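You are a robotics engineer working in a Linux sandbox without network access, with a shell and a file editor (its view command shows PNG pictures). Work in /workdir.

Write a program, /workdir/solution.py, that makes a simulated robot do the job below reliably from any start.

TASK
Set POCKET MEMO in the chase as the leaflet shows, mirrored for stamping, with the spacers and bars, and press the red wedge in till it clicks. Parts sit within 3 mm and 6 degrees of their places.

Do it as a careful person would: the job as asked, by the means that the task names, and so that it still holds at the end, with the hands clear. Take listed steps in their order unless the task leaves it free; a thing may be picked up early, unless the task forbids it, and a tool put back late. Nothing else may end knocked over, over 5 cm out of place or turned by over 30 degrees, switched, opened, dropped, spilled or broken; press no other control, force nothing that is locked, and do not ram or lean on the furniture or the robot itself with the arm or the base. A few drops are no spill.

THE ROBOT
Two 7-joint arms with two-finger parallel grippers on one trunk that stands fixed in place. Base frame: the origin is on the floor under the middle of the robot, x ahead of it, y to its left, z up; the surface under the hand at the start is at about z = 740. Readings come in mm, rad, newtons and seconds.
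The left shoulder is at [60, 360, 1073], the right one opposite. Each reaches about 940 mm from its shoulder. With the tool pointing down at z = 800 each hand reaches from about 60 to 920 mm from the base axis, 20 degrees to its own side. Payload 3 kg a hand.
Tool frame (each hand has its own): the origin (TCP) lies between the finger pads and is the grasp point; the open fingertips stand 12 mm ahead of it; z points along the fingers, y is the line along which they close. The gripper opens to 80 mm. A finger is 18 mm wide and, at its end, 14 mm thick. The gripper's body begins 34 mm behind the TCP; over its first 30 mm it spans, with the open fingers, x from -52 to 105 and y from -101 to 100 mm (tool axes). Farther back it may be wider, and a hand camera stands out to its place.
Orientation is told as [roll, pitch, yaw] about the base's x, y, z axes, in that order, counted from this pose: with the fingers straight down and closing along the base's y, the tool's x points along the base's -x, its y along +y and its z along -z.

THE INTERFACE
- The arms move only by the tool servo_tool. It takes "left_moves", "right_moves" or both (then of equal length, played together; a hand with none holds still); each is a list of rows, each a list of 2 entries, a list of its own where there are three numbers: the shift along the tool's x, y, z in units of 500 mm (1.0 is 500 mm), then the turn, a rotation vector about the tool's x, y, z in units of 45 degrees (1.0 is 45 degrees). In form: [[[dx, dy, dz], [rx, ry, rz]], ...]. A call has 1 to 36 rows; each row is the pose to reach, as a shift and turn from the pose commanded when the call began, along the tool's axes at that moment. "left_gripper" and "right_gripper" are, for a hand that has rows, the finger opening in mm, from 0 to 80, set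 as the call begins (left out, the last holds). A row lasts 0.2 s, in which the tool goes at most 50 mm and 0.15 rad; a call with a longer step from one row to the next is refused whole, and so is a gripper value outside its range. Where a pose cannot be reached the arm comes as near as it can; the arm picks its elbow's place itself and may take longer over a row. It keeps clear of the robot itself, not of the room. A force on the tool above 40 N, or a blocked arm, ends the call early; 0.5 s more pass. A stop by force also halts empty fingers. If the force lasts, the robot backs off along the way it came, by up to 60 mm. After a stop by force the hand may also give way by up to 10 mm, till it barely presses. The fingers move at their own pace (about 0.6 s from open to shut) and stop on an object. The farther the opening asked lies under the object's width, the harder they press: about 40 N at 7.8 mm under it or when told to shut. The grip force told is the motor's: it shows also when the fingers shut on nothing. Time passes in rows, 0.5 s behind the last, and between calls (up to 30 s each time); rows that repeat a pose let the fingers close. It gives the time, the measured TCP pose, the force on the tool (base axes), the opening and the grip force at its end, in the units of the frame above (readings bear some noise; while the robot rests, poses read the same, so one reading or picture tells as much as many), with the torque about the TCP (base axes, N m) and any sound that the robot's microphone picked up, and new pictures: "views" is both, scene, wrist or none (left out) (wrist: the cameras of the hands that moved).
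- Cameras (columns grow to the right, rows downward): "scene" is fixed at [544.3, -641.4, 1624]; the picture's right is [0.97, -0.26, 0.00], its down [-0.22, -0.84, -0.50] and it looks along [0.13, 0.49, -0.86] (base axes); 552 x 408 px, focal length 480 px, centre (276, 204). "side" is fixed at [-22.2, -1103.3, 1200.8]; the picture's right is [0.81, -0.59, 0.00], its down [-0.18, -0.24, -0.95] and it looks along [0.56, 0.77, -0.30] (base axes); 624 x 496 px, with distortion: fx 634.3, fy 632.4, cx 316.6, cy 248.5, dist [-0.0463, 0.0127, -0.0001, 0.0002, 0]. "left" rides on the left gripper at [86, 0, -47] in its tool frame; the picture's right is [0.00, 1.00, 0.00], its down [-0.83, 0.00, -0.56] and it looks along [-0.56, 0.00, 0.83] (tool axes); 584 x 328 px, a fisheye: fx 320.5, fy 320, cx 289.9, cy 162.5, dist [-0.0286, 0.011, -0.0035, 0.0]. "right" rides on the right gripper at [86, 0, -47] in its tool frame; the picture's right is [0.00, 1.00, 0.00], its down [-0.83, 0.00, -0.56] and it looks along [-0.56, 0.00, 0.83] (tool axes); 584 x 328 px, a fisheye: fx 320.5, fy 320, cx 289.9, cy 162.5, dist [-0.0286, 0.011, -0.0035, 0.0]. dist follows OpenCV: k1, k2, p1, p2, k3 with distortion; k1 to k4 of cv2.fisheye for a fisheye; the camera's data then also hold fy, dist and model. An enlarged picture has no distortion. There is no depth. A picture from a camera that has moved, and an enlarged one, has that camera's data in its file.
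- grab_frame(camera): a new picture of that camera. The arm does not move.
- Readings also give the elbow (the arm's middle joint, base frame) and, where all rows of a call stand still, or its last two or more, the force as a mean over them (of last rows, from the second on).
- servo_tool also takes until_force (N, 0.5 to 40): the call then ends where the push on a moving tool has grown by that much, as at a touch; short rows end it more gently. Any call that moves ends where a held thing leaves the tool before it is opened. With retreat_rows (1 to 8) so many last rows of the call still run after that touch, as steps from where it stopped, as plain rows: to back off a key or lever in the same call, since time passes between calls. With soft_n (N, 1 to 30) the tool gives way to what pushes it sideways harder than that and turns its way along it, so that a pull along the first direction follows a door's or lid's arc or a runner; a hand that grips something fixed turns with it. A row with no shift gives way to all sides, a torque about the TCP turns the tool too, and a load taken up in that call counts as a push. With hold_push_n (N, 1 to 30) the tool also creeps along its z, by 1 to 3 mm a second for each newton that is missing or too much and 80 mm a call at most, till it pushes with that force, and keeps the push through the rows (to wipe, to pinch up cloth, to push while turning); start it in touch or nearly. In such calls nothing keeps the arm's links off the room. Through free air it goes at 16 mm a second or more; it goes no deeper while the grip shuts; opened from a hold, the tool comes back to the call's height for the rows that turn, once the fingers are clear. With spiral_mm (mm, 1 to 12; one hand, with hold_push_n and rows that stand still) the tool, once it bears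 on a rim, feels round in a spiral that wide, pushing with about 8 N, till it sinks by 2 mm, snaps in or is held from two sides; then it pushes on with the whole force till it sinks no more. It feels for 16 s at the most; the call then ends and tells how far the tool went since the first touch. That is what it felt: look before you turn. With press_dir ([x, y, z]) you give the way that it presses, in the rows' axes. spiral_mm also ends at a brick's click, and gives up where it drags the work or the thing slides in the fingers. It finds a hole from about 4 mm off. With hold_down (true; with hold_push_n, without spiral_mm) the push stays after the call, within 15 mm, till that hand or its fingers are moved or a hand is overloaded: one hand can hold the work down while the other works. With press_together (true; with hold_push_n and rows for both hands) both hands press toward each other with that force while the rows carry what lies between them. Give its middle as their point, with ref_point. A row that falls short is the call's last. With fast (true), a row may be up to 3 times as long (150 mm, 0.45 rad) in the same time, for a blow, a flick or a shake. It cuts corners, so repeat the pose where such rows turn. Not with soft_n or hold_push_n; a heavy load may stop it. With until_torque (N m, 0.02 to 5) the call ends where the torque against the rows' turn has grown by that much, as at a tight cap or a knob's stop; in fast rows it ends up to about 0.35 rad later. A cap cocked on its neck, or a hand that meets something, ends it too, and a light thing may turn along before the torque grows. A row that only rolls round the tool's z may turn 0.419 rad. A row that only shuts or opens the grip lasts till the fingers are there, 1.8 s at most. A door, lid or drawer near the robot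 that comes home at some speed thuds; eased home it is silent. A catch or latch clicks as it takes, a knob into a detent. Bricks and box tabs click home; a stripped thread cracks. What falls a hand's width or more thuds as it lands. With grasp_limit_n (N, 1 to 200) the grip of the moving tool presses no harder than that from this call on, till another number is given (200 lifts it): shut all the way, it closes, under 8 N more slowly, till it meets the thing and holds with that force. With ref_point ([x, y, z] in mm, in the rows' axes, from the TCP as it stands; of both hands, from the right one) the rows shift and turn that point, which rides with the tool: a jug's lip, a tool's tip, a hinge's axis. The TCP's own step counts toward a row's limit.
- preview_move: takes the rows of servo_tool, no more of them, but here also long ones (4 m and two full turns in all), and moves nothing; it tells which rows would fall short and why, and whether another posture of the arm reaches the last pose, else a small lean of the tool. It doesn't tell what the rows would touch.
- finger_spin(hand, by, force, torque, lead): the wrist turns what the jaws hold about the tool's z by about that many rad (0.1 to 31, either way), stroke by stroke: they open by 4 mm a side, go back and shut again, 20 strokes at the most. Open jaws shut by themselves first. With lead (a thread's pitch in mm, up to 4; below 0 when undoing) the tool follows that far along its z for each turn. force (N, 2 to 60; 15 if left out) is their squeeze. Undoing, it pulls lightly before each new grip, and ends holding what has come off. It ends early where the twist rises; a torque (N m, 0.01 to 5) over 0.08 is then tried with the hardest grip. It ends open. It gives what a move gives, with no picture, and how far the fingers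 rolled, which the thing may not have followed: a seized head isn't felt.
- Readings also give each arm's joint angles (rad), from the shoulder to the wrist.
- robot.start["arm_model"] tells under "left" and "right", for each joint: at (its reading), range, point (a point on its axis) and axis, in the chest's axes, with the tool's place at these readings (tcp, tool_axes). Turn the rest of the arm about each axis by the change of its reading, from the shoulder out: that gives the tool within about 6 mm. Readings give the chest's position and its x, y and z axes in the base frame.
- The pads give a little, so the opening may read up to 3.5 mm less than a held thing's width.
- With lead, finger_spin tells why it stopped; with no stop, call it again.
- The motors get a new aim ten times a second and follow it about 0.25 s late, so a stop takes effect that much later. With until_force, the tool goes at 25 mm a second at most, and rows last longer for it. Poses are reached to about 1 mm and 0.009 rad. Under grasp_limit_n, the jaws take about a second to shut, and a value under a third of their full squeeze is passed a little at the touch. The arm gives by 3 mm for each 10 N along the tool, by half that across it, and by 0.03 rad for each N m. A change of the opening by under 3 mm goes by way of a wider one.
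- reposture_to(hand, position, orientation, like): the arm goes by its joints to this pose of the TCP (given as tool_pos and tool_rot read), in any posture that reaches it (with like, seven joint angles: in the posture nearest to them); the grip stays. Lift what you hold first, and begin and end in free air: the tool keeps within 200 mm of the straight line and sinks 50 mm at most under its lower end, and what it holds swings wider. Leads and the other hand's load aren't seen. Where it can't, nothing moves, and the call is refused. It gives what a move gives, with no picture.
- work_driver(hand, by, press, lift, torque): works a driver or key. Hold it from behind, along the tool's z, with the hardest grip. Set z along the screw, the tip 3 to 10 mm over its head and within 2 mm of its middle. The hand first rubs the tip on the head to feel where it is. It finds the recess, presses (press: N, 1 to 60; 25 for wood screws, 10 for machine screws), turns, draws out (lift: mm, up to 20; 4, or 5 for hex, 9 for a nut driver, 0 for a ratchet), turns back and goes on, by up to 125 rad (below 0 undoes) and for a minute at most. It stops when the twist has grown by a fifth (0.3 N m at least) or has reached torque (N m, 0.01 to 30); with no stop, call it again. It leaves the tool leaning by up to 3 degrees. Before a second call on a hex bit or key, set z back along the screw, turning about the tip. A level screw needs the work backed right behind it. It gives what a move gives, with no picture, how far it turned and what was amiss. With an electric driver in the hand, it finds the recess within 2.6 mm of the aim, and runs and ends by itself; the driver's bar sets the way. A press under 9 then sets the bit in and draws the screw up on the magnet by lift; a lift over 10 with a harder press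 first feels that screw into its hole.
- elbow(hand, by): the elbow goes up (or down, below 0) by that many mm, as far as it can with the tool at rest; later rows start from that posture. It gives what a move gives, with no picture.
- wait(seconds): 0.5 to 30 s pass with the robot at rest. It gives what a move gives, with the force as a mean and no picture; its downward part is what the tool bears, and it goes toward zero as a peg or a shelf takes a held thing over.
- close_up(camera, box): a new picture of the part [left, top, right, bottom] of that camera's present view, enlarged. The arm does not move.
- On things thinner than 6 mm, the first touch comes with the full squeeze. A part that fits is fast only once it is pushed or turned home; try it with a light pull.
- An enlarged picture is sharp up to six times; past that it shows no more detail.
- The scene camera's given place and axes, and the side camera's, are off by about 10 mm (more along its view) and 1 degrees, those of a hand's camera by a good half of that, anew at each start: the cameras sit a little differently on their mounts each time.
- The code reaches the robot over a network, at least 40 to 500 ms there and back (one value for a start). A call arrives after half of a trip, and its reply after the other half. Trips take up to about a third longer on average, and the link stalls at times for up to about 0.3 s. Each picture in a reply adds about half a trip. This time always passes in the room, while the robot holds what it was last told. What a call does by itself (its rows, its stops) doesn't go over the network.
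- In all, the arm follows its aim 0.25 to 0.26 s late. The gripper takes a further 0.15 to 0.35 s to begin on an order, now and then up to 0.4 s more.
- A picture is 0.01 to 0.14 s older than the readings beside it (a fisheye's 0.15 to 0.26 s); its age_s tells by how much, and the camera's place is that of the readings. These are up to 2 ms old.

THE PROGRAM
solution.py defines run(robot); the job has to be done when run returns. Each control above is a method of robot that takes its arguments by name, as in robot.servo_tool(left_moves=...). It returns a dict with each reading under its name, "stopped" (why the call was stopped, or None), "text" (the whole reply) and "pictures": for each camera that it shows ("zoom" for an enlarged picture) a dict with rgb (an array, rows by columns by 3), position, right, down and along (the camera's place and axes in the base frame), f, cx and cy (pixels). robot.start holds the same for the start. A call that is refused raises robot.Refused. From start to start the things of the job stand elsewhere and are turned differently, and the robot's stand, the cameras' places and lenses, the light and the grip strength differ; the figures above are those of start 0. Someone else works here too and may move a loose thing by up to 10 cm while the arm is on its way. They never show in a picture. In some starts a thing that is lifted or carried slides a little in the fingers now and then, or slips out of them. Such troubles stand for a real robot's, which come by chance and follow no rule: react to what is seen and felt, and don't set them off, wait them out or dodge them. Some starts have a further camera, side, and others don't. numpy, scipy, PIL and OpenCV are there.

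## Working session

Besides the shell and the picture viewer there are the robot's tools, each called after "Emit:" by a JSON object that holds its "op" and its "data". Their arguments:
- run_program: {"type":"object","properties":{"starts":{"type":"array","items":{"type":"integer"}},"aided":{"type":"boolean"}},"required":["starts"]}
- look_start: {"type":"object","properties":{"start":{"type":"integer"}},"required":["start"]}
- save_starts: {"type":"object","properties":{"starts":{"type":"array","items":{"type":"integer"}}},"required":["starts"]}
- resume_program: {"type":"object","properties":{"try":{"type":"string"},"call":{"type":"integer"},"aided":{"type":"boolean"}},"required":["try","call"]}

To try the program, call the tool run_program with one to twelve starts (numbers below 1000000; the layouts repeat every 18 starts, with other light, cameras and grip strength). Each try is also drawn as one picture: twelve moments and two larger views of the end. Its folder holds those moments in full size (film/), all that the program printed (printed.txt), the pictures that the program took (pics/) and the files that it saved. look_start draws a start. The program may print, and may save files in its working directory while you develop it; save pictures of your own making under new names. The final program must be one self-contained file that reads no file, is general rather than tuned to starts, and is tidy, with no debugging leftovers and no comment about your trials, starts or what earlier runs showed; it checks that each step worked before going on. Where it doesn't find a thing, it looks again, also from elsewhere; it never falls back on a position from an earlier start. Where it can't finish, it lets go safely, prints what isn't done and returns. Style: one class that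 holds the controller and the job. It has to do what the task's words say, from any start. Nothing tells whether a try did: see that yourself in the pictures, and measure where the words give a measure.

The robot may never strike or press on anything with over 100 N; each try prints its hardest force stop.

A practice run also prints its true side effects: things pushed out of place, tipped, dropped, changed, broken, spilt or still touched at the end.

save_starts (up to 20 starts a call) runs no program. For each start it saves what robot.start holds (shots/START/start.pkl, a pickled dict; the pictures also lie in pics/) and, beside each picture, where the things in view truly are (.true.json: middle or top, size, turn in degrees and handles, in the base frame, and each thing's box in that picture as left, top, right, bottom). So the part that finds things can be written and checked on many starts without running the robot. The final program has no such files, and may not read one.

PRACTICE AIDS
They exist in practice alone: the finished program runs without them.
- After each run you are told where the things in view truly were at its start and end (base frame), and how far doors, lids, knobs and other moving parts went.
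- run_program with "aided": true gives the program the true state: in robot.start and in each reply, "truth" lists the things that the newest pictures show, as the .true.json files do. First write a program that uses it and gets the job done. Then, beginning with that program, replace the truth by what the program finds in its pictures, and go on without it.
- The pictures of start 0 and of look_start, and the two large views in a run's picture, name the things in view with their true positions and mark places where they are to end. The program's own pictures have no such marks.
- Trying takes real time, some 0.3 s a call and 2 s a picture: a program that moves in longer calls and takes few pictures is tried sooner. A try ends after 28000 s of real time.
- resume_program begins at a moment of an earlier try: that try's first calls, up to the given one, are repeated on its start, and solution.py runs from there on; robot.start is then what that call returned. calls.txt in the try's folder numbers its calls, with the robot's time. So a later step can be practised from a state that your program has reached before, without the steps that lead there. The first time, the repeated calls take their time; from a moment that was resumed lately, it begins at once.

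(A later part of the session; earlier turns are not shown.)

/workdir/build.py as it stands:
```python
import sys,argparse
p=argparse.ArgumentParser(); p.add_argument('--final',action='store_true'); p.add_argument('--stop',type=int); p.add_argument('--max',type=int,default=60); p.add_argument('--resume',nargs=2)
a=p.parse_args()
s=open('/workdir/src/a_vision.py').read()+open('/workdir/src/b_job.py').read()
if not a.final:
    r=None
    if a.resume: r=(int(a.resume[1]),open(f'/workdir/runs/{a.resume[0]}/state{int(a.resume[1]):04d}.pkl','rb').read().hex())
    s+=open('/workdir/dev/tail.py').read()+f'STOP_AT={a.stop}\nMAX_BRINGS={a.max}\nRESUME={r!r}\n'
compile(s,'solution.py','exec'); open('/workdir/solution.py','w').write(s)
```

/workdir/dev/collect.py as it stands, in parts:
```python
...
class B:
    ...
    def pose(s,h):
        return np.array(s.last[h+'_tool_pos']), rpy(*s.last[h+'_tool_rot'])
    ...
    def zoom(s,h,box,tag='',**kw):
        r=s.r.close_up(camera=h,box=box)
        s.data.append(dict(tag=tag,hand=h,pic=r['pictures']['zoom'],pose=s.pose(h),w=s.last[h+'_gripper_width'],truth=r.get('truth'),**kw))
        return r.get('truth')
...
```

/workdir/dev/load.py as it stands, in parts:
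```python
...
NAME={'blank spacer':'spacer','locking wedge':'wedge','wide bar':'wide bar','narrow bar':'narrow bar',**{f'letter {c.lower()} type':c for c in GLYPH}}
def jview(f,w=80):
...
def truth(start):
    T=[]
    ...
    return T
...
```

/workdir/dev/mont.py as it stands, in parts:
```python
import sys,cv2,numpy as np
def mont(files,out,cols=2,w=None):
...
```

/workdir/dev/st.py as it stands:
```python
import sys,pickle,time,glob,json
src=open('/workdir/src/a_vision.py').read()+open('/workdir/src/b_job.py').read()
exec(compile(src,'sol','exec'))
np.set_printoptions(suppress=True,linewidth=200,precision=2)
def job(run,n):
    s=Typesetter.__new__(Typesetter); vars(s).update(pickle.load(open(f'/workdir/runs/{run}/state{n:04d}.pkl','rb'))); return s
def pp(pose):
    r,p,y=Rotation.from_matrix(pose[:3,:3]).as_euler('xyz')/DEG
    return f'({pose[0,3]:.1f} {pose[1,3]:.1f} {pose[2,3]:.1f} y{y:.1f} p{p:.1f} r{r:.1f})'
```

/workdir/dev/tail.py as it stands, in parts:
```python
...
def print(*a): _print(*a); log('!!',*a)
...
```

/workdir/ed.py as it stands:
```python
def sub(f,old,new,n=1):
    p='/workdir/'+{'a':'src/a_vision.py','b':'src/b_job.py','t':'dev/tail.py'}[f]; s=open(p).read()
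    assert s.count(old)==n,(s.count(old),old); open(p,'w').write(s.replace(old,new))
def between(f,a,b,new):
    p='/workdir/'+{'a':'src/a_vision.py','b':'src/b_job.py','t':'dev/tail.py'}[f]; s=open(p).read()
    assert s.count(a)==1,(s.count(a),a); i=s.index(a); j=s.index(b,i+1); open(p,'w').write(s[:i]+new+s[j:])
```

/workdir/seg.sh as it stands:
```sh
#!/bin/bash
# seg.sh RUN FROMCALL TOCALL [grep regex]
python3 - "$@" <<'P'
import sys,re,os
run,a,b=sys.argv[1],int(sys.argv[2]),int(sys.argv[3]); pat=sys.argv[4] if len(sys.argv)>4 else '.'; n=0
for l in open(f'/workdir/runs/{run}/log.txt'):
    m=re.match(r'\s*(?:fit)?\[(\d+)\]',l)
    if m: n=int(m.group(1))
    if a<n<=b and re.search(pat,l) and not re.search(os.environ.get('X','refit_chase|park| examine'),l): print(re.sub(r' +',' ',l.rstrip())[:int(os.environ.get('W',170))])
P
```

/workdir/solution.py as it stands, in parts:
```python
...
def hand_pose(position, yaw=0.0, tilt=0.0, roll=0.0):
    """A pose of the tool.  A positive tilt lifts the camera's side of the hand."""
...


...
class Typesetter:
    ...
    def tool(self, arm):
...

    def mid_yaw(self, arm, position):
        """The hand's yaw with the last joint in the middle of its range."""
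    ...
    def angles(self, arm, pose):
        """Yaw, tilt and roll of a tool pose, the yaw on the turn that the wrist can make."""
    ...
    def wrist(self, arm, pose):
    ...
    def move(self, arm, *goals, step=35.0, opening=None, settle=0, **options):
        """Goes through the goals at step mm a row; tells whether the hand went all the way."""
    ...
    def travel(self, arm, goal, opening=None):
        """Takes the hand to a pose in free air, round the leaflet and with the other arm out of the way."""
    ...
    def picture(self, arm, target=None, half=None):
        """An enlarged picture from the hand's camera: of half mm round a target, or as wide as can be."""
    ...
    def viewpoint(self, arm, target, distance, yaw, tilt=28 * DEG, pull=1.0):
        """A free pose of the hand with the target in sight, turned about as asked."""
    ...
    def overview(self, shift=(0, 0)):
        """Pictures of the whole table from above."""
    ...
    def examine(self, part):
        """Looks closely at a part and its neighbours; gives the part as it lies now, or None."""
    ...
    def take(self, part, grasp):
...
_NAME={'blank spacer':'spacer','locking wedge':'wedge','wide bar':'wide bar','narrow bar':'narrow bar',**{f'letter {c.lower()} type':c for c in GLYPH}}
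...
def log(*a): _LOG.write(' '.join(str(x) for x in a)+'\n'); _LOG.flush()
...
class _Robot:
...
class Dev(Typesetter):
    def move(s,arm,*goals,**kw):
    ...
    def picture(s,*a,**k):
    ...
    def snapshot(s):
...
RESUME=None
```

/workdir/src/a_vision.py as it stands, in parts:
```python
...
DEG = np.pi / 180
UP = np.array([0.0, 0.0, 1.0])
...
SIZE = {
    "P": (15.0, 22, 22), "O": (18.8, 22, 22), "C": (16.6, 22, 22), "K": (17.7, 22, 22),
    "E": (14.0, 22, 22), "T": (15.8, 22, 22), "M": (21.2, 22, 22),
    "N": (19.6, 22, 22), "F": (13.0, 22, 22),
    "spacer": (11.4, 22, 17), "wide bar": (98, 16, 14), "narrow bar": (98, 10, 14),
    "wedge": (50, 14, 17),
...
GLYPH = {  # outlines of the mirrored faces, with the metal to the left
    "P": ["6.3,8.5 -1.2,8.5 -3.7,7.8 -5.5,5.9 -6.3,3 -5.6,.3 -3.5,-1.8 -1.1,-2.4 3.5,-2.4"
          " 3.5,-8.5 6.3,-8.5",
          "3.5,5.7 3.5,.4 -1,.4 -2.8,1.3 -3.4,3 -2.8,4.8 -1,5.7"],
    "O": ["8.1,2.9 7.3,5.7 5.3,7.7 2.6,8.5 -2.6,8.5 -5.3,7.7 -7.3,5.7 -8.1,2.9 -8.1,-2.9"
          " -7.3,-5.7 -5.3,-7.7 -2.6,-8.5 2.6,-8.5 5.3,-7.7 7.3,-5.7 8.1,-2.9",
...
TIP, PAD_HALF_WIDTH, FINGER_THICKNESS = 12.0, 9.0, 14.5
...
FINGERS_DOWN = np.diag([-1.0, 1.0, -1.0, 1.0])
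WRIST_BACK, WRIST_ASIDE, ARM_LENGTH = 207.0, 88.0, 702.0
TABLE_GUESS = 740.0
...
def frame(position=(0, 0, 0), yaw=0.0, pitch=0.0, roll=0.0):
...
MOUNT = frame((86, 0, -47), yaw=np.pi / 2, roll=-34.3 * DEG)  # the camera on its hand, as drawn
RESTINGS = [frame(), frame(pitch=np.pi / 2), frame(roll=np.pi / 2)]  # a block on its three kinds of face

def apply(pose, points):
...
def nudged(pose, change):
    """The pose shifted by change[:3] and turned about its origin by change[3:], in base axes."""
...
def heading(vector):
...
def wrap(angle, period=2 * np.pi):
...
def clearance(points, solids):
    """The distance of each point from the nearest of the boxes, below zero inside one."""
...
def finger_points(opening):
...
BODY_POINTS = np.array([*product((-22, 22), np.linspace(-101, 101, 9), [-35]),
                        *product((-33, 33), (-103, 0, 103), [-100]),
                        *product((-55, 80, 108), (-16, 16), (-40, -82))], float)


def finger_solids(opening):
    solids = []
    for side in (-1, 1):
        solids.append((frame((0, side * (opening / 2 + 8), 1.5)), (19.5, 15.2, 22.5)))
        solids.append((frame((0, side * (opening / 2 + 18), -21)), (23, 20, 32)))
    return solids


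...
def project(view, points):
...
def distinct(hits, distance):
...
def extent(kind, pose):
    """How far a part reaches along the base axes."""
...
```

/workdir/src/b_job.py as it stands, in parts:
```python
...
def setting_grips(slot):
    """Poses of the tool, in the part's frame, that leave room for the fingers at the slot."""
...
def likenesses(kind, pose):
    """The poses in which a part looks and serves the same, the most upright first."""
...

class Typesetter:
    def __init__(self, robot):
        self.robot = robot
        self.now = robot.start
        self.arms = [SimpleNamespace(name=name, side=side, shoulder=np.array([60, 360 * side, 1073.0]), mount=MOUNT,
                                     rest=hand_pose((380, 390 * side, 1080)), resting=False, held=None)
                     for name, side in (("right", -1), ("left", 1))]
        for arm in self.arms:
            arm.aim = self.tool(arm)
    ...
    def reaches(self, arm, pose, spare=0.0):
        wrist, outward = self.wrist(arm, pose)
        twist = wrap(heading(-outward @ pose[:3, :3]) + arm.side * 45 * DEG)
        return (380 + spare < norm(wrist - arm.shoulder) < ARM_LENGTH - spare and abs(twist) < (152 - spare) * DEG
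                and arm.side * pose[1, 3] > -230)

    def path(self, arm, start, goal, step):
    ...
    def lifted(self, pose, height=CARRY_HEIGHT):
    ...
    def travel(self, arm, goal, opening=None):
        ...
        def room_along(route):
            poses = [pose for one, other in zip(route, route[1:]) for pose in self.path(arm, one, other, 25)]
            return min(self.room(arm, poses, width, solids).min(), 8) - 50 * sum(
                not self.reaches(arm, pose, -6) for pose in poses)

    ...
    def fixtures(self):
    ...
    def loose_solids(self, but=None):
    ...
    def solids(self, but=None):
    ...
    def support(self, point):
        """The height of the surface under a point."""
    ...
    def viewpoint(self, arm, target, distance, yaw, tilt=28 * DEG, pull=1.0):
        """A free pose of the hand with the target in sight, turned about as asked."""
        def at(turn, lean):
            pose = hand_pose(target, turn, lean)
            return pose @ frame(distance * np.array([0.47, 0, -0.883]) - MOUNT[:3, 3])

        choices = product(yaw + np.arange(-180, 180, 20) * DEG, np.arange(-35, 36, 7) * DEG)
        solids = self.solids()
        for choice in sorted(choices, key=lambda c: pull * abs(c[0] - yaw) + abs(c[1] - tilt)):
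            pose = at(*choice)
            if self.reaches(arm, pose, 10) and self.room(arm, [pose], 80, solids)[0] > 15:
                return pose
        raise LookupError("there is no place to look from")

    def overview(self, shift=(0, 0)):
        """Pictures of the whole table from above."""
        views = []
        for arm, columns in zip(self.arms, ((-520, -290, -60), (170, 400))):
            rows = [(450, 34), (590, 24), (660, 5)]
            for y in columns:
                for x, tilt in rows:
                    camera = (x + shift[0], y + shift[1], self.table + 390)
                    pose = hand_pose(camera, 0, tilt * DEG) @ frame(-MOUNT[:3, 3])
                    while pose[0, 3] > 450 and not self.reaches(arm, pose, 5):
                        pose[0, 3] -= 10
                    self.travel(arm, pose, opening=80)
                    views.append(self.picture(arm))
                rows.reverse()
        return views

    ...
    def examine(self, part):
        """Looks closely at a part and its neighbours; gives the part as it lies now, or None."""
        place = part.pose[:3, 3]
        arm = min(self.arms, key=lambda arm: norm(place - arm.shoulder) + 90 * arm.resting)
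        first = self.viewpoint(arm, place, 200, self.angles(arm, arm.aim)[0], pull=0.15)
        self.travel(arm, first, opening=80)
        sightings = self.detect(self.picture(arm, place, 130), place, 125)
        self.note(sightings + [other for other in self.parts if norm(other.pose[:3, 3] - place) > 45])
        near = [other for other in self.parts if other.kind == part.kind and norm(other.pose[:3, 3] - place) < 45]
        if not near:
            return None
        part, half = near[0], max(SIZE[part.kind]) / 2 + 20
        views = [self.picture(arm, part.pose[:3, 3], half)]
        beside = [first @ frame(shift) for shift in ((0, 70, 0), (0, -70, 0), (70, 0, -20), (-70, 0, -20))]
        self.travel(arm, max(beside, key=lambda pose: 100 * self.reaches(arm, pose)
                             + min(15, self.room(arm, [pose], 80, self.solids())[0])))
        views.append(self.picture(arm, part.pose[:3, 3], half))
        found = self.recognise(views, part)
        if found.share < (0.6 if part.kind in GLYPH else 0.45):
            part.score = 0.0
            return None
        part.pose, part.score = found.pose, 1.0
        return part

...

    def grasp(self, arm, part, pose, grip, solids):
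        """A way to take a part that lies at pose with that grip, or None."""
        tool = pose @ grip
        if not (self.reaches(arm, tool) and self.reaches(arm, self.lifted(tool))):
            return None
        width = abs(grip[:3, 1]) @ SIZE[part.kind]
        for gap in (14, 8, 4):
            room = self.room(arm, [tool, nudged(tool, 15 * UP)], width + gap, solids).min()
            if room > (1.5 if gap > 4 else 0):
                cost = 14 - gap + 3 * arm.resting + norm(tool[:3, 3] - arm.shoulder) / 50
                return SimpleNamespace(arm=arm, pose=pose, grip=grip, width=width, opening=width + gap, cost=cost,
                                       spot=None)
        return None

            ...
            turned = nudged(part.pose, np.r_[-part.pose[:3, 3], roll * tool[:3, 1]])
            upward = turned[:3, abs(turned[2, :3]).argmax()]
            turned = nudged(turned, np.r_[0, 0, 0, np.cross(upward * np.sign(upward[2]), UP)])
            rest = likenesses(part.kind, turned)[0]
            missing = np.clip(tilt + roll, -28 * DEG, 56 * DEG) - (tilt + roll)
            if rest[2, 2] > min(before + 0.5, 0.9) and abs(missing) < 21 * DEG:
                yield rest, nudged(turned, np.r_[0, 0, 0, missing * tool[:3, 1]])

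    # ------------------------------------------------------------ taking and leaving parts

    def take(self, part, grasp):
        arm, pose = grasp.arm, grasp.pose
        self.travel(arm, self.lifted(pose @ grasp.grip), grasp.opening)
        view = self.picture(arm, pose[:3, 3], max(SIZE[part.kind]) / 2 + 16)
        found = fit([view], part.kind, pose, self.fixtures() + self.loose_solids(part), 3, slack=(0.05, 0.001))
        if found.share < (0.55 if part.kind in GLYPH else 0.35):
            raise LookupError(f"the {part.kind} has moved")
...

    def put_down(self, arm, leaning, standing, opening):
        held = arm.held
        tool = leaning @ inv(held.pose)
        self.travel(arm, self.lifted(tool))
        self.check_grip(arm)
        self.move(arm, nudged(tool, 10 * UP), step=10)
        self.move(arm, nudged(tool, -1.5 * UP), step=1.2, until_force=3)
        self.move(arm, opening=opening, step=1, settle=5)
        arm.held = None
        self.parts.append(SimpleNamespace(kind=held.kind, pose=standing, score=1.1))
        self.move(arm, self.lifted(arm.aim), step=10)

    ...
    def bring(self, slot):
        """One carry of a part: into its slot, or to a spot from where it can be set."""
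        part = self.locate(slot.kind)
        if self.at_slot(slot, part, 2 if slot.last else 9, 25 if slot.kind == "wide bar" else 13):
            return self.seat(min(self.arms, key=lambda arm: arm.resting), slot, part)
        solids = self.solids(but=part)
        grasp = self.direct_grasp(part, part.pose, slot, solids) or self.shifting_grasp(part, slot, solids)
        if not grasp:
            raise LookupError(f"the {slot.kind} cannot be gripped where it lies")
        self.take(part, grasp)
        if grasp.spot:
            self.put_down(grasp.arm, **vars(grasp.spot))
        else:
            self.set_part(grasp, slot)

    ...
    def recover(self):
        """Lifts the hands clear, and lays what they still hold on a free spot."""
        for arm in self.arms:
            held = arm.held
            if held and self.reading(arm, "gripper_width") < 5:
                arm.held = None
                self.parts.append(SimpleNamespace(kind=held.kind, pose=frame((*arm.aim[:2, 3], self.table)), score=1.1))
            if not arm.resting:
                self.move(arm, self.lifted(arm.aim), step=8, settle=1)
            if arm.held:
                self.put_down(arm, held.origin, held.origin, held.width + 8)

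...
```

```bash
cd /workdir && python3 - <<'E'
import sys; sys.path.insert(0,'dev')
from load import *
for st in range(18):
    o=[]
    for t in truth(st):
        if t['name'] in NAME:
            c=np.array(t['centre']); sh=min(([60,360*k,1073] for k in(-1,1)),key=lambda s:norm(c-s)); d=norm(c-sh)
            if d>875: o.append(f"{NAME[t['name']]} {c[:2]} d{d:.0f} rel{wrap(t['yaw']*DEG-heading(c-sh),np.pi)/DEG:.0f}")
    if o: print(st,*o)
E
./seg.sh 024_start4 329 432 'STOP row.*held|recognise M|take M|take.*w21' | cut -c1-150;  ./seg.sh 024_start1 348 372 'STOP row.*held|recognise E|take E|take.*w2[01]' | cut -c1-150; grep -E "^(41[89]|42[0-9]) " runs/024_start4/calls.txt | tr '\n' ';'; ls runs/024_start4/pics | tail -3
```

```text
0 O [ 937. -380.] d934 rel57 C [855. -12.] d925 rel-31
8 P [ 873. -307.] d876 rel80
10 P [801.  11.] d880 rel-2
14 O [ 917. -273.] d919 rel-84
17 wedge [ 926. -240.] d933 rel-59
 fit[335] recognise M (442.7 99.1 750.7 y-69.3 p0.1 r0.1) d[ 0.1 0.1 -0.6] share 0.88/0.76/115 true [443.0, 99.0] z[740.0, 763.0] y-69.0 t0
 fit[338] take M (442.4 99.5 750.7 y-69.4 p0.2 r0.1) d[-0.3 0.3 0. ] share 0.91/0.74/65 true [443.0, 99.0] z[740.0, 763.0] y-69.0 t0
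[342] t661 r take (441.9 100.7 766.2 y110.6 p-0.2 r-0.1) e[ 0.3 -0.8 0.2] F[0.1, -0.8, -0.6] w21.6
[343] t663 r set_part (613.7 -155.7 818.3 y89.9 p0.0 r0.0) e[-107.6 159.1 -4.9] F[0.8, -0.7, 0.6] w0.0 STOP row 9 (right hand): the held thing left th
 fit[351] recognise M (511.7 -56.3 751.4 y-76.4 p0.1 r-0.2) d[0. 0.3 0.1] share 0.95/0.78/115 true [512.0, -56.0] z[740.0, 763.0] y-76.0 t0
 fit[353] take M (511.7 -56.4 751.4 y-76.3 p0.1 r-0.1) d[ 0. -0.1 -0. ] share 0.95/0.77/65 true [512.0, -56.0] z[740.0, 763.0] y-76.0 t0
[356] t683 r take (511.4 -55.1 766.9 y103.7 p-0.1 r0.1) e[-0. 0.5 -0.2] F[0.1, -0.2, -0.4] w21.4
[357] t685 r set_part (613.7 -155.7 818.3 y89.9 p0.0 r0.0) e[-45. 45.6 -2.9] F[0.5, -1.3, -0.3] w0.2 STOP row 7 (right hand): the held thing left the 
 fit[365] recognise M (506.0 -47.6 751.4 y-115.9 p0.1 r0.2) d[-0. 0.2 0.1] share 0.79/0.65/125 true [506.0, -48.0] z[740.0, 763.0] y-116.0 t0
 fit[367] take M (506.1 -47.9 751.4 y-116.0 p0.1 r0.2) d[ 0.1 -0.3 -0. ] share 0.92/0.76/65 true [506.0, -48.0] z[740.0, 763.0] y-116.0 t0
[370] t706 r take (506.7 -46.6 766.9 y64.0 p-0.1 r-0.2) e[-0.8 0.1 0.3] F[-1.5, 0.0, -0.1] w21.3
[400] t759 l take (492.7 85.3 765.8 y-125.3 p-0.2 r-0.1) e[-0.1 0.3 -0.1] F[-0.2, 0.1, -0.9] w21.3
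 fit[353] recognise E (491.3 -1.2 751.6 y139.8 p0.0 r-0.1) d[0.1 0.2 0.3] share 0.96/0.77/104 true [492.0, -1.0] z[740.0, 763.0] y140.0 t0
 fit[355] take E (491.5 -0.6 751.5 y139.9 p0.0 r-0.1) d[ 0.2 0.6 -0. ] share 0.89/0.71/61 true [492.0, -1.0] z[740.0, 763.0] y140.0 t0
[358] t687 l take (495.3 -3.8 767.0 y139.9 p0.0 r-0.1) e[-0.1 0.5 0.3] F[-0.4, 0.3, -0.4] w21.5
[359] t689 l set_part (613.5 -134.9 818.3 y-90.0 p0.0 r0.0) e[-93.9 104.4 -5.7] F[0.7, -0.2, 0.2] w0.0 STOP row 8 (left hand): the held thing left the
 fit[367] recognise E (492.4 9.7 751.7 y139.4 p0.0 r0.0) d[-0.3 -0.6 0.4] share 0.76/0.56/114 true [493.0, 10.0] z[740.0, 763.0] y139.0 t0
 fit[369] take E (492.8 10.1 751.7 y139.6 p0.0 r0.0) d[ 0.5 0.3 -0. ] share 0.84/0.67/61 true [493.0, 10.0] z[740.0, 763.0] y139.0 t0
[372] t711 l take (496.6 6.8 767.2 y139.6 p0.0 r0.0) e[-0.4 0.9 0.2] F[0.2, -0.2, 0.2] w21.5
418 788.0 s close_up;419 792.8 s servo_tool;420 795.7 s servo_tool;421 795.9 s close_up;422 798.2 s servo_tool;423 798.4 s close_up;424 800.5 s servo_tool;425 800.7 s close_up;426 803.5 s servo_tool;427 803.6 s close_up;428 805.8 s servo_tool;429 806.0 s close_up;527_zoom.png
529_zoom.json
529_zoom.png
```

```bash
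cd /workdir && cat >> dev/load.py <<'E'
def around(run,point,after=0,half=45,n=6,size=300):
    out=[]
    for f in sorted(glob.glob(f'/workdir/runs/{run}/pics/*zoom.json'),key=lambda f:int(f.split('/')[-1].split('_')[0])):
        if int(f.split('/')[-1].split('_')[0])<after: continue
        v=jview(f); p=project(v,np.array(point,float)); r=int(half*v.focal/norm(v.camera[:3,3]-point)); H,W=v.rgb.shape[:2]
        if r<p[0]<W-r and r<p[1]<H-r: out.append((r,cv2.resize(v.rgb[int(p[1])-r:int(p[1])+r,int(p[0])-r:int(p[0])+r,::-1],(size,size),interpolation=cv2.INTER_CUBIC)))
    return [im for r,im in sorted(out,key=lambda o:-o[0])[:n]]
E
python3 - <<'E'
import sys; sys.path.insert(0,'dev')
from load import *
mont(around('024_start4',(440,107,751),385,n=3)+around('024_start4',(443,99,751),0,half=30,n=3),'pics/m.png',3)
E
```

```text
(no output)
```

View /workdir/pics/m.png

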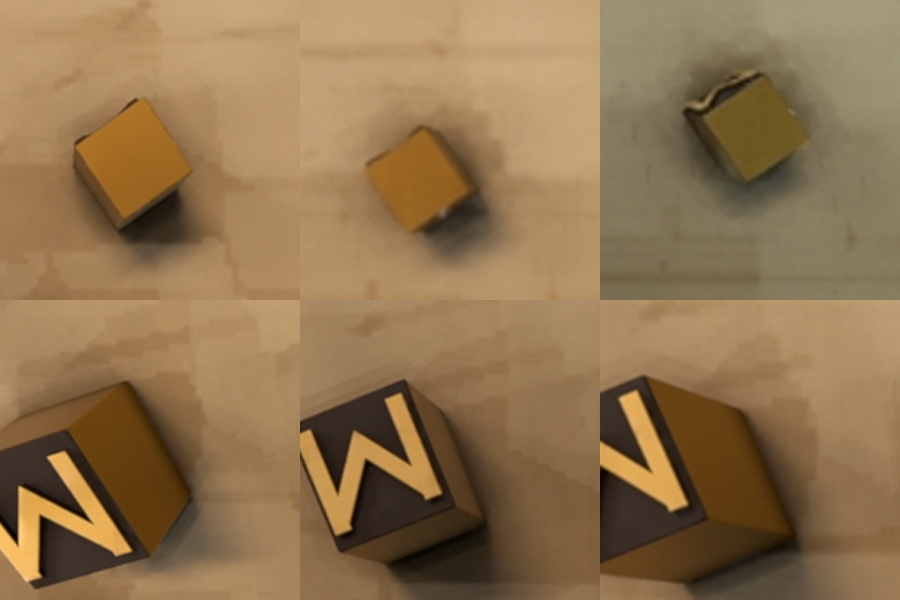

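```bash
cd /workdir && python3 build.py --resume 024_start0 63 && cat >> solution.py <<'E'
def run(robot):
    s=Dev(_Robot(robot)); vars(s).update(pickle.loads(bytes.fromhex(RESUME[1])))
    arm=s.arms[0]
    for yaw,tilt in ((0,-45),(15,-45),(180,45),(0,-25),(0,0)):
        P=hand_pose((780,-560,880),yaw*DEG,tilt*DEG)
        s.travel(arm,P,40)
        for d in (698,703,708,714):
            G=hand_pose((700,-380,760),yaw*DEG,tilt*DEG)
            while norm(s.wrist(arm,G)[0]-arm.shoulder)<d: G[0,3]+=.5
            row=inv(arm.aim)@G
            r=s.robot.preview_move(right_moves=[[(row[:3,3]/500).tolist(),(Rotation.from_matrix(row[:3,:3]).as_rotvec()/(45*DEG)).tolist()]])
            log(yaw,tilt,d,G[0,3],r['text'][:260])
    log(s.robot.start['arm_model']['right'])
E
```

```text
(no output)
```

Emit:
{"op": "resume_program", "data": {"try": "024_start0", "call": 63}}

```text
start 0: the program ran to its end; ended at 144 s after 25 calls; force stops 0; side effects: none; picture: runs/025_start0/film.png
truly, at the start (base frame, mm): letter p type middle [583.0, -154.0, 752.0], turned 12.0 degrees; letter o type middle [937.0, -380.0, 752.0], turned -124.0 degrees; letter c type middle [855.0, -12.0, 752.0], turned 173.0 degrees; letter k type middle [834.0, -441.0, 752.0], turned -73.0 degrees; letter e type middle [535.0, -13.0, 752.0], turned 36.0 degrees; letter t type middle [686.0, -414.0, 752.0], turned 72.0 degrees; blank spacer middle [619.0, -373.0, 748.0], turned -37.0 degrees; letter m type middle [552.0, -71.0, 752.0], turned -179.0 degrees; letter e type middle [688.0, 342.0, 752.0], turned -59.0 degrees; letter m type middle [601.0, -37.0, 752.0], turned 62.0 degrees; letter o type middle [599.0, -332.0, 752.0], turned 123.0 degrees; blank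 spacer middle [736.0, 299.0, 748.0], turned 177.0 degrees; wide bar middle [637.0, 278.0, 747.0], turned 146.0 degrees; narrow bar middle [654.0, -480.0, 747.0], turned 174.0 degrees; locking wedge middle [744.0, -425.0, 748.0], turned -37.0 degrees; type galley middle [750.0, 115.0, 744.0], turned -90.0 degrees
truly, at the end (base frame, mm): letter p type middle [583.0, -154.0, 752.0], turned 12.0 degrees; letter o type middle [937.0, -380.0, 752.0], turned -124.0 degrees; letter c type middle [855.0, -12.0, 752.0], turned 173.0 degrees; letter k type middle [834.0, -441.0, 752.0], turned -73.0 degrees; letter e type middle [535.0, -13.0, 752.0], turned 36.0 degrees; letter t type middle [686.0, -414.0, 752.0], turned 72.0 degrees; blank spacer middle [619.0, -373.0, 748.0], turned -37.0 degrees; letter m type middle [552.0, -71.0, 752.0], turned -179.0 degrees; letter e type middle [688.0, 342.0, 752.0], turned -59.0 degrees; letter m type middle [601.0, -37.0, 752.0], turned 62.0 degrees; letter o type middle [599.0, -332.0, 752.0], turned 123.0 degrees; blank spacer middle [736.0, 299.0, 748.0], turned 177.0 degrees; wide bar middle [637.0, 278.0, 747.0], turned 146.0 degrees; narrow bar middle [654.0, -480.0, 747.0], turned 174.0 degrees; locking wedge middle [744.0, -425.0, 748.0], turned -37.0 degrees; type galley middle [750.0, -275.0, 744.0], turned -90.0 degrees
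```

```bash
cd /workdir && grep -v "^\[" runs/025_start0/log.txt | cut -c1-1100 | sed 's/right hand would fall short//'
```

```text
0 -45 698 928.0 every row is in reach
0 -45 703 933.5 every row is in reach
0 -45 708 938.5 every row is in reach
0 -45 714 945.0 every row is in reach
15 -45 698 927.0 every row is in reach
15 -45 703 932.0 every row is in reach
15 -45 708 937.5 every row is in reach
15 -45 714 943.5 every row is in reach
180 45 698 928.0 every row is in reach
180 45 703 933.5 every row is in reach
180 45 708 938.5 every row is in reach
180 45 714 945.0 every row is in reach
0 -25 698 906.0 every row is in reach
0 -25 703 911.0 every row is in reach
0 -25 708 916.5 every row is in reach
0 -25 714 922.5 every row is in reach
0 0 698 838.0 every row is in reach
0 0 703 843.0 every row is in reach
0 0 708 848.0 every row is in reach
0 0 714 854.0 every row is in reach
{'at': [0.00401, -0.20385, 0.00646, 2.55115, 0.00192, 0.7943, 0.00908], 'range': [[-2.86234, 2.86234], [-1.72788, 1.72788], [-2.86234, 2.86234], [0.10472, 3.03687], [-2.86234, 2.86234], [-0.57596, 3.12414], [-3.64774, 2.07694]], 'point': [[60.0, -360.0, 0.0], [60.0, -360.0, 0.0], [-4.0, -360.3, 309.5], [76.8, -359.4, 326.2], [408.6, -356.2, 115.9], [408.6, -356.2, 115.9], [496.6, -355.4, 8.9]], 'axis': [[0.0, 0.0, 1.0], [-0.0041, 1.0, 0.0], [-0.2024, -0.0008, 0.9793], [-0.0104, 0.9999, -0.0013], [0.7133, 0.0065, -0.7008], [-0.0091, 1.0, 0.0], [0.0, 0.0, -1.0]], 'slides': [False, False, False, False, False, False, False], 'tcp': [496.6, -355.4, -91.1], 'tool_axes': [[-1.0, 0.0, 0.0], [0.0, 1.0, 0.0], [0.0, 0.0, -1.0]]}
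```

```bash
cd /workdir && python3 build.py --resume 024_start0 63 && cat >> solution.py <<'E'
def run(robot):
    s=Dev(_Robot(robot)); vars(s).update(pickle.loads(bytes.fromhex(RESUME[1])))
    arm=s.arms[0]
    for yaw,tilt in ((-10,-45),(0,0)):
      for how in (0,1):
        P=hand_pose((740,-560,880),yaw*DEG,tilt*DEG)
        s.travel(arm,P,40)
        for d in (698,704,710,716,722):
            G=hand_pose((700,-560,830),yaw*DEG,tilt*DEG)
            while norm(s.wrist(arm,G)[0]-arm.shoulder)<d: G[0,3]+=.5
            try:
                if how: s.now=s.robot.reposture_to(hand='right',position=G[:3,3].tolist(),orientation=s.angles(arm,G)[::-1].tolist(),like=s.now['right_joint angles']); arm.aim=G
                else: s.move(arm,G,step=12,settle=2)
            except robot.Refused as e: log(str(e)[:100]); continue
            log('R',tilt,how,d,round(norm(s.wrist(arm,s.tool(arm))[0]-arm.shoulder),1),(s.tool(arm)-G)[:3,3].round(1),s.now['right_joint angles'][2:6],'short' in s.now['text'])
E
```

```text
(no output)
```

Emit:
{"op": "resume_program", "data": {"try": "024_start0", "call": 63}}

```text
start 0: the program ran to its end; ended at 160 s after 24 calls; force stops 0; side effects: none; picture: runs/026_start0/film.png
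truly, at the start (base frame, mm): letter p type middle [583.0, -154.0, 752.0], turned 12.0 degrees; letter o type middle [937.0, -380.0, 752.0], turned -124.0 degrees; letter c type middle [855.0, -12.0, 752.0], turned 173.0 degrees; letter k type middle [834.0, -441.0, 752.0], turned -73.0 degrees; letter e type middle [535.0, -13.0, 752.0], turned 36.0 degrees; letter t type middle [686.0, -414.0, 752.0], turned 72.0 degrees; blank spacer middle [619.0, -373.0, 748.0], turned -37.0 degrees; letter m type middle [552.0, -71.0, 752.0], turned -179.0 degrees; letter e type middle [688.0, 342.0, 752.0], turned -59.0 degrees; letter m type middle [601.0, -37.0, 752.0], turned 62.0 degrees; letter o type middle [599.0, -332.0, 752.0], turned 123.0 degrees; blank spacer middle [736.0, 299.0, 748.0], turned 177.0 degrees; wide bar middle [637.0, 278.0, 747.0], turned 146.0 degrees; narrow bar middle [654.0, -480.0, 747.0], turned 174.0 degrees; locking wedge middle [744.0, -425.0, 748.0], turned -37.0 degrees; type galley middle [750.0, 115.0, 744.0], turned -90.0 degrees
truly, at the end (base frame, mm): letter p type middle [583.0, -154.0, 752.0], turned 12.0 degrees; letter o type middle [937.0, -380.0, 752.0], turned -124.0 degrees; letter c type middle [855.0, -12.0, 752.0], turned 173.0 degrees; letter k type middle [834.0, -441.0, 752.0], turned -73.0 degrees; letter e type middle [535.0, -13.0, 752.0], turned 36.0 degrees; letter t type middle [686.0, -414.0, 752.0], turned 72.0 degrees; blank spacer middle [619.0, -373.0, 748.0], turned -37.0 degrees; letter m type middle [552.0, -71.0, 752.0], turned -179.0 degrees; letter e type middle [688.0, 342.0, 752.0], turned -59.0 degrees; letter m type middle [601.0, -37.0, 752.0], turned 62.0 degrees; letter o type middle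 [599.0, -332.0, 752.0], turned 123.0 degrees; blank spacer middle [736.0, 299.0, 748.0], turned 177.0 degrees; wide bar middle [637.0, 278.0, 747.0], turned 146.0 degrees; narrow bar middle [654.0, -480.0, 747.0], turned 174.0 degrees; locking wedge middle [744.0, -425.0, 748.0], turned -37.0 degrees; vacuum flask middle [1125.0, -620.0, 866.0], turned -90.0 degrees
```

```bash
cd /workdir && grep -v "^\[" runs/026_start0/log.txt | cut -c1-200
```

```text
R -45 0 698 698.6 [ 0.  -0.5 -1.6] [-0.106, 0.92, 0.489, 0.164] False
R -45 0 704 704.4 [-0.2 -0.5 -0.5] [-0.127, 0.848, 0.476, 0.199] False
R -45 0 710 710.8 [ 0.   0.1 -1.4] [-0.155, 0.747, 0.461, 0.244] False
R -45 0 716 717.1 [ 0.8  0.5 -0.9] [-0.185, 0.6, 0.431, 0.311] False
R -45 0 722 719.1 [-3.3  0.6 -0.2] [-0.154, 0.445, 0.326, 0.372] True
R -45 1 698 697.8 [-0.2 -0.2  0.3] [0.058, 0.962, 0.047, 0.119] False
R -45 1 704 703.7 [-0.3  0.6  0. ] [0.051, 0.883, 0.045, 0.155] False
R -45 1 710 710.1 [-0.2 -0.2  0.3] [0.047, 0.785, 0.044, 0.201] False
R -45 1 716 715.6 [-0.3  0.1  0.3] [0.042, 0.672, 0.042, 0.255] False
it found no way there; nothing moved
R 0 0 698 697.4 [-0.2  0.6 -1.3] [0.072, 0.963, -0.07, 1.079] False
R 0 0 704 702.0 [-1.1  0.   0.1] [0.072, 0.904, -0.07, 1.107] False
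R 0 0 710 709.2 [-0.3 -0.5  0. ] [0.07, 0.799, -0.068, 1.154] False
R 0 0 716 715.1 [-0.4  0.2  0.6] [0.07, 0.689, -0.068, 1.206] False
R 0 0 722 718.7 [-2.4 -0.4  0.1] [0.068, 0.44, -0.065, 1.318] True
R 0 1 698 697.7 [-0.3  0.4 -0.7] [-0.003, 0.96, 0.005, 1.082] False
R 0 1 704 703.7 [ 0.2 -0.2  0.4] [-0.003, 0.887, 0.005, 1.115] False
R 0 1 710 709.4 [-0.2  0.5  0.1] [-0.003, 0.796, 0.005, 1.157] False
R 0 1 716 715.7 [ 0.2  0.2 -0.3] [-0.003, 0.672, 0.005, 1.213] False
it found no way there; nothing moved
```

```bash
cd /workdir && python3 - <<'E'
from ed import *
sub('a','207.0, 88.0, 702.0','207.0, 88.0, 714.0')
sub('a','''RESTINGS = [frame(), frame(pitch=np.pi / 2), frame(roll=np.pi / 2)]  # a block on its three kinds of face''',
'''RESTINGS = [frame(pitch=pitch * DEG, roll=roll * DEG)  # a part on each of its faces, the three kinds first
            for pitch, roll in ((0, 0), (90, 0), (0, 90), (-90, 0), (0, -90), (0, 180))]''')
sub('a','''def finger_solids(opening):''','''PAD_POINTS = np.array([*product(range(-8, 9, 2), [0], range(-5, 12, 2))], float)  # 4 square mm each


def finger_solids(opening):''')
sub('a','''(-40, -82))], float)


PAD''','''(-40, -82))], float)
PAD''')
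sub('b','''        return (380 + spare < norm(wrist - arm.shoulder) < ARM_LENGTH - spare and abs(twist) < (152 - spare) * DEG
                and arm.side * pose[1, 3] > -230)''','''        return (380 + spare < norm(wrist - arm.shoulder) < ARM_LENGTH - spare
                and abs(twist) < (153 - spare / 2) * DEG and arm.side * pose[1, 3] > -230)''')
sub('b','self.reaches(arm, pose, -6)','self.reaches(arm, pose, -5)')
sub('b','self.reaches(arm, pose, 10)','self.reaches(arm, pose, 20)')
sub('b','self.reaches(arm, pose, 5)','self.reaches(arm, pose, 15)')
sub('b','100 * self.reaches(arm, pose)','100 * self.reaches(arm, pose, 10)')
between('b','    def grasp(self, arm, part','    # ------------------------------------------------------------ taking','''    def grasp(self, arm, kind, pose, grip, solids):
        """A way to take a part that lies at pose with that grip, or None."""
        tool = pose @ grip
        if not (self.reaches(arm, tool) and self.reaches(arm, self.lifted(tool))):
            return None
        width = abs(grip[:3, 1]) @ SIZE[kind]
        for gap in (14, 8, 4):
            room = self.room(arm, [tool, nudged(tool, 15 * UP)], width + gap, solids).min()
            if room > (1.5 if gap > 4 else 0):
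                cost = 14 - gap + 3 * arm.resting + norm(tool[:3, 3] - arm.shoulder) / 50
                return SimpleNamespace(arm=arm, pose=pose, grip=grip, width=width, opening=width + gap, cost=cost,
                                       spot=None)
        return None

    def direct_grasp(self, slot, pose, solids):
        """The best grasp with which a part can go straight to its slot, or None."""
        grasps = [self.grasp(arm, slot.kind, like, grip, solids)
                  for arm, grip, like in product(self.arms, setting_grips(slot), likenesses(slot.kind, pose))
                  if like[2, 2] > 0.99 and self.reaches(arm, self.chase @ slot.pose @ grip, 6)]
        return min(filter(None, grasps), key=lambda grasp: grasp.cost, default=None)

    def free_spots(self, part):
        """Clear places on the table between the arms."""
        grid = np.array(list(product(np.arange(-230, 120, 20), np.arange(-400, 401, 20), [0]))) + (
            self.chase[0, 3], 0, self.table + 5)
        room = clearance(grid, self.fixtures() + self.loose_solids(part)) - max(SIZE[part.kind]) / 2
        merit = np.minimum(room, 45) - 0.08 * norm(grid[:, :2] - (520, 0), axis=1)
        hits = [(merit[i], None, frame(grid[i])) for i in np.argsort(-merit)[:150]
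                if room[i] > 15 and self.support(grid[i]) == self.table]
        return [(*pose[:2, 3], self.table) for _, _, pose in distinct(hits, 70)[:6]]

    def shifting_grasp(self, slot, pose, solids, spots, carries):
        """A grasp, with a free spot to leave the part at, that gets it to its slot in so many carries, or None."""
        def places():
            return (frame(spot, yaw * DEG) for spot in spots for yaw in sorted(range(-180, 180, 30), key=abs))

        @lru_cache(None)
        def leads_on(rest, index):
            return self.shifting_grasp(slot, list(places())[index] @ rested(slot.kind, RESTINGS[rest]), solids,
                                       spots[:2], carries - 1)

        if carries == 1:
            return self.direct_grasp(slot, pose, solids)
        best, tried = None, 0
        for (cost, grip), arm in product(shifting_grips(slot.kind, pose), self.arms):
            if tried > 40 or (best and cost + 16 > best.cost):
                break
            ways = [(rest, lean) for rest, lean in ways_down(slot.kind, grip, carries - 2)]
            grasp = ways and self.grasp(arm, slot.kind, pose, grip, solids)
            if not grasp or (best and grasp.cost + cost >= best.cost):
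                continue
            tried += 1
            for (rest, lean), (index, place) in product(ways, enumerate(places())):
                down = self.grasp(arm, slot.kind, nudged(place @ lean, UP), grip, solids)
                if down and down.opening > down.width + 10 and leads_on(rest, index):
                    grasp.spot = place @ lean, place @ rested(slot.kind, RESTINGS[rest])
                    best, grasp.cost = grasp, grasp.cost + cost
                    break
        return best

''')
sub('b','''class Typesetter:''','''def rested(kind, pose):
    """The pose shifted to stand over the origin, touching the level of it."""
    return nudged(pose, extent(kind, pose)[2] / 2 * UP - pose[:3, 3])


def shifting_grips(kind, pose):
    """Poses of the tool, in the frame of a part that lies anyhow, that would hold it; with a cost, the least first."""
    size, grips = np.array(SIZE[kind]), []
    axes = [axis for axis in range(3) if abs(pose[2, axis]) < 0.55 and size[axis] < 60]
    for axis, way, askew, tilt in product(axes, (-1, 1), range(-36, 37, 12), range(-30, 51, 5)):
        across = way * pose[:3, axis]
        if askew and abs(tilt) < 20:  # closing askew of the faces is only for reaching far
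            continue
        level = frame(pose[:3, 3], heading(across) + (askew - 90) * DEG, roll=np.arcsin(across[2]))
        length, width, height = extent(kind, inv(level) @ pose)
        grip = inv(pose) @ level @ hand_pose((0, 0, 0), tilt=tilt * DEG) @ frame((0, 0, -TIP))
        for depth, slide in product((3, 6, 9, 12), np.linspace(-1, 1, 9)):
            moved = nudged(grip, (level[:3, :3] @ (slide * length / 2, 0, height / 2 - depth)) @ pose[:3, :3])
            area = 4 * (abs(apply(moved, PAD_POINTS)) < size / 2).all(1).sum()
            if area > 45 and width < 66 and not (askew and abs(slide) * length > 6):
                grips.append((abs(askew) + abs(tilt) / 4 + abs(slide) * length / 5 + 1500 / area
                              + 12 * (axis == 2 and kind in GLYPH), moved))
    return sorted(grips, key=lambda grip: grip[0])


def ways_down(kind, grip, turns):
    """How a gripped part can be left within so many quarter turns of upright.

    Gives the index of its resting, and its pose as it is let go, leaning where the hand needs that.
    """
    hand = apply(grip, np.r_[finger_points(30), BODY_POINTS])
    for index, rest in enumerate(RESTINGS):
        tool = rest @ grip
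        uprightness = rest[2, 2] if kind in GLYPH else abs(rest[2, 2])
        if uprightness < 0.5 - turns or abs(tool[2, 1]) > 0.1 or tool[2, 2] > -0.2:
            continue
        for angle in -np.sign(tool[2, 0]) * np.arange(0, 25, 4) * DEG:
            lean = rested(kind, nudged(rest, np.r_[0, 0, 0, angle * tool[:3, 1]]))
            heights = apply(lean, hand)[:, 2]
            if heights.min() > 1.2 and heights[-len(BODY_POINTS):].min() > 6:
                yield index, lean
                break


class Typesetter:''')
sub('b','''        solids = self.solids(but=part)
        grasp = self.direct_grasp(part, part.pose, slot, solids) or self.shifting_grasp(part, slot, solids)
''','''        solids, spots = self.solids(but=part), self.free_spots(part)
        plans = (self.shifting_grasp(slot, part.pose, solids, spots, carries) for carries in (1, 2, 3, 4))
        grasp = next(filter(None, plans), None)
''')
sub('b','self.put_down(grasp.arm, **vars(grasp.spot))','self.put_down(grasp.arm, *grasp.spot)')
sub('b','def put_down(self, arm, leaning, standing, opening):','def put_down(self, arm, leaning, standing):')
sub('b','''        self.move(arm, opening=opening, step=1, settle=5)
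        arm.held = None''','''        self.move(arm, opening=held.width + 14, step=1, settle=5)
        arm.held = None''')
sub('b','self.put_down(arm, held.origin, held.origin, held.width + 8)','self.put_down(arm, held.origin, held.origin)')
sub('b','''        def places():
            return (frame(spot, yaw * DEG) for spot in spots for yaw in sorted(range(-180, 180, 30), key=abs))

''','')
sub('b','''list(places())[index] @ rested(slot.kind, RESTINGS[rest]), solids,
                                       spots[:2], carries - 1)''','''places[index] @ rested(slot.kind, RESTINGS[rest]), solids, spots[:2],
                                       carries - 1)''')
sub('b','enumerate(places())','enumerate(places)')
sub('b','''        best, tried = None, 0
''','''        places = [frame(spot, yaw * DEG) for spot in spots for yaw in sorted(range(-180, 180, 30), key=abs)]
        best, tried = None, 0
''')
sub('b','ways = [(rest, lean) for rest, lean in ways_down(slot.kind, grip, carries - 2)]','ways = list(ways_down(slot.kind, grip, carries - 2))')
E
cat > dev/plan.py <<'E'
import sys,warnings; sys.path.insert(0,'/workdir/dev'); warnings.simplefilter('ignore')
from st import *
def show(s,part):
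    slot=[x for x in s.slots if x.kind==part.kind and x.filled is None][0]; o=[part.kind,pp(part.pose)]
    for _ in range(5):
        t0=time.time(); solids, spots = s.solids(but=part), s.free_spots(part)
        for c in (1,2,3,4):
            g=s.shifting_grasp(slot,part.pose,solids,spots,c)
            if g: break
        if not g: o.append(f'FAIL {time.time()-t0:.0f}s'); break
        a=s.angles(g.arm,g.pose@g.grip)/DEG; area=4*(abs(apply(g.grip,PAD_POINTS))<np.array(SIZE[part.kind])/2).all(1).sum()
        o.append(f'| c{c} {g.arm.name[0]} {a.round()} w{g.width:.0f}+{g.opening-g.width:.0f} A{area} {time.time()-t0:.0f}s')
        if not g.spot: break
        o.append(f'-> t{s.angles(g.arm,g.spot[0]@g.grip)[1]/DEG:.0f} lean{Rotation.from_matrix((inv(g.spot[0])@g.spot[1])[:3,:3]).magnitude()/DEG:.0f}'); part.pose=g.spot[1]
    print(*o)
if __name__=='__main__':
    s=job('024_start0',587); show(s,[p for p in s.parts if p.kind=='O'][0])
    s=job('024_start0',63)
    for p in s.parts:
        if p.score>.6 and p.kind in('C','K','wide bar','wedge','narrow bar'): show(s,p)
    s=job('024_start3',322)
    for k,r in (('spacer',1),('spacer',2),('E',1),('E',2),('M',5),('wedge',2),('narrow bar',2)):
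        show(s,SimpleNamespace(kind=k,pose=frame((520,-290,740),.3)@rested(k,RESTINGS[r]),score=1))
    show(s,SimpleNamespace(kind='E',pose=s.chase@frame((-20,-32,0))@rested('E',frame(roll=.6)@RESTINGS[1]),score=1))
    show(s,SimpleNamespace(kind='E',pose=s.chase@frame((-20,-32,0))@rested('E',frame(roll=.6)),score=1))
E
python3 dev/plan.py
```

```text
O (937.5 -380.0 751.4 y-124.4 p-0.0 r0.0) | c2 r [182.  50.   0.] w28+14 A144 1s -> t50 lean0 | c1 r [180.   0.   0.] w22+14 A128 0s
K (833.3 -441.5 751.2 y-75.0 p0.0 r0.0) | c1 r [105.   0.   0.] w22+14 A112 0s
C (854.3 -12.4 751.2 y175.0 p0.0 r0.0) | c2 r [175.  30.   0.] w22+14 A180 0s -> t30 lean0 | c1 r [180.   0.   0.] w22+14 A112 0s
wedge (746.1 -423.2 747.3 y142.6 p0.0 r90.0) | c2 r [ 53. -20.  -0.] w50+14 A144 0s -> t46 lean24 | c1 r [90.  0.  0.] w50+14 A140 0s
narrow bar (654.1 -480.9 747.0 y173.9 p-0.0 r0.0) | c1 r [174.  -0.   0.] w10+14 A48 0s
wide bar (637.9 278.1 747.0 y146.2 p0.0 r-0.0) | c2 l [-34.   0.   0.] w16+14 A216 0s -> t0 lean0 | c1 r [180.   0.   0.] w16+14 A144 0s
spacer (520.0 -290.0 745.7 y0.0 p90.0 r-17.2) | c2 r [197. -20.   0.] w22+14 A100 0s -> t46 lean24 | c1 r [180.   0.   0.] w22+14 A48 0s
spacer (520.0 -290.0 751.0 y17.2 p0.0 r90.0) | c2 r [107. -20.  -0.] w11+14 A188 0s -> t46 lean24 | c1 r [180.   0.   0.] w22+14 A48 0s
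E (520.0 -290.0 747.0 y0.0 p90.0 r-17.2) | c2 r [197. -20.   0.] w22+14 A116 0s -> t46 lean24 | c1 r [180.   0.   0.] w22+14 A80 0s
E (520.0 -290.0 751.0 y17.2 p0.0 r90.0) | c2 r [107. -20.  -0.] w14+14 A216 0s -> t46 lean24 | c1 r [180.   0.   0.] w22+14 A80 0s
M (520.0 -290.0 751.0 y17.2 p0.0 r180.0) | c3 r [107. -20.   0.] w21+14 A216 1s -> t46 lean24 | c2 r [ 90. -20.  -0.] w21+14 A216 0s -> t46 lean24 | c1 r [180.   0.   0.] w22+14 A144 0s
wedge (520.0 -290.0 747.0 y17.2 p0.0 r90.0) | c2 r [107. -20.  -0.] w50+4 A52 1s -> t46 lean24 | c1 r [90.  0.  0.] w50+14 A140 0s
narrow bar (520.0 -290.0 745.0 y17.2 p0.0 r90.0) | c3 r [197. -15.   0.] w14+4 A112 14s -> t75 lean0 | c2 r [180. -15.   0.] w10+14 A164 0s -> t59 lean16 | c1 r [-60.   0.  -0.] w10+14 A48 0s
E (588.1 -59.9 760.1 y0.0 p55.6 r90.0) | c3 r [ 0.  0. -0.] w22+4 A140 2s -> t34 lean0 | c2 r [180. -15.   0.] w22+14 A76 1s -> t51 lean24 | c1 r [180.   0.   0.] w22+14 A80 0s
E (588.1 -59.9 763.4 y-90.0 p0.0 r34.4) | c2 r [0. 0. 0.] w14+14 A140 0s -> t34 lean0 | c1 r [180.   0.   0.] w22+14 A80 0s
```

```bash
cd /workdir && cat > dev/scatter.py <<'E'
def run(robot):
    s=Dev(_Robot(robot)); vars(s).update(pickle.loads(bytes.fromhex(RESUME[1]))); _S.n=RESUME[0]
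    g0,g1=sorted(s.galleys,key=lambda g:g[1,3]); C=lambda x,y:apply(s.chase,(x,y,0))[:2]; G=lambda g,x,y:g[:2,3]+(x,y)
    plan=eval(PLAN); spots=[]
    for kind,xy,yaw,tilt,h in plan:
        part=max((p for p in s.parts if p.kind==kind),key=lambda p:p.score); slot=[x for x in s.slots if x.kind==kind][0]
        try:
            part=s.examine(part)
            g=s.shifting_grasp(slot,part.pose,s.solids(part),s.free_spots(part),2); s.take(part,g); arm=g.arm
            T=hand_pose((0,0,0),yaw*DEG,tilt*DEG); T[:3,3]=np.r_[xy,s.table+h]-(T@arm.held.pose)[:3,3]
            s.travel(arm,s.lifted(T,90)); s.move(arm,T,step=8,until_force=6); s.move(arm,opening=80,settle=4); arm.held=None
            s.move(arm,s.lifted(arm.aim,90)); spots.append((kind,xy))
        except Exception as e: log('skip',kind,e); s.arms[0].held=s.arms[1].held=None
    def strip(v): return SimpleNamespace(**{**vars(v),'arm':None,'image':v.image.astype(np.float16)})
    truth=[]; views=s.overview(); data={'over':[strip(v) for v in views],'close':[]}
    for kind,xy in spots:
        place=np.r_[xy,s.table+15]; arm=min(s.arms,key=lambda a:norm(place-a.shoulder)); vs=[]; T=[]
        for yaw in (-100,-10,80,150):
            s.travel(arm,s.viewpoint(arm,place,185,s.mid_yaw(arm,place)+(yaw-25)*DEG,-7*DEG,pull=3),80); vs.append(strip(s.picture(arm,place,75))); T+=_S.truth
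        t=min((t for t in T if _NAME.get(t['name'])==kind),key=lambda t:norm(place-t['centre']),default=None)
        data['close'].append((kind,place,vs,t)); log('DATA',kind,place.round(),t and (t['centre'],t['yaw'],t['tilt'],t['foot_top_z']))
    pickle.dump(data,open('data.pkl','wb')); s.snapshot(); log('END',_S.n)
E
python3 build.py --resume 024_start3 63 && cat dev/scatter.py >> solution.py && cat >> solution.py <<'E'
PLAN='''[('E',C(-20,-39),0,0,50),('O',C(20,-58),0,0,50),('C',G(g1,-97,0),0,20,45),('K',(480,-300),0,46,30),('T',G(g0,10,-30),0,46,35),
('spacer',C(47,10),90,0,45),('M',C(-20,38),0,0,50),('wide bar',G(g1,40,110),-90,0,35),('narrow bar',C(70,-20),90,0,40),('wedge',G(g0,-100,-50),0,0,40)]'''
E
```

```text
(no output)
```

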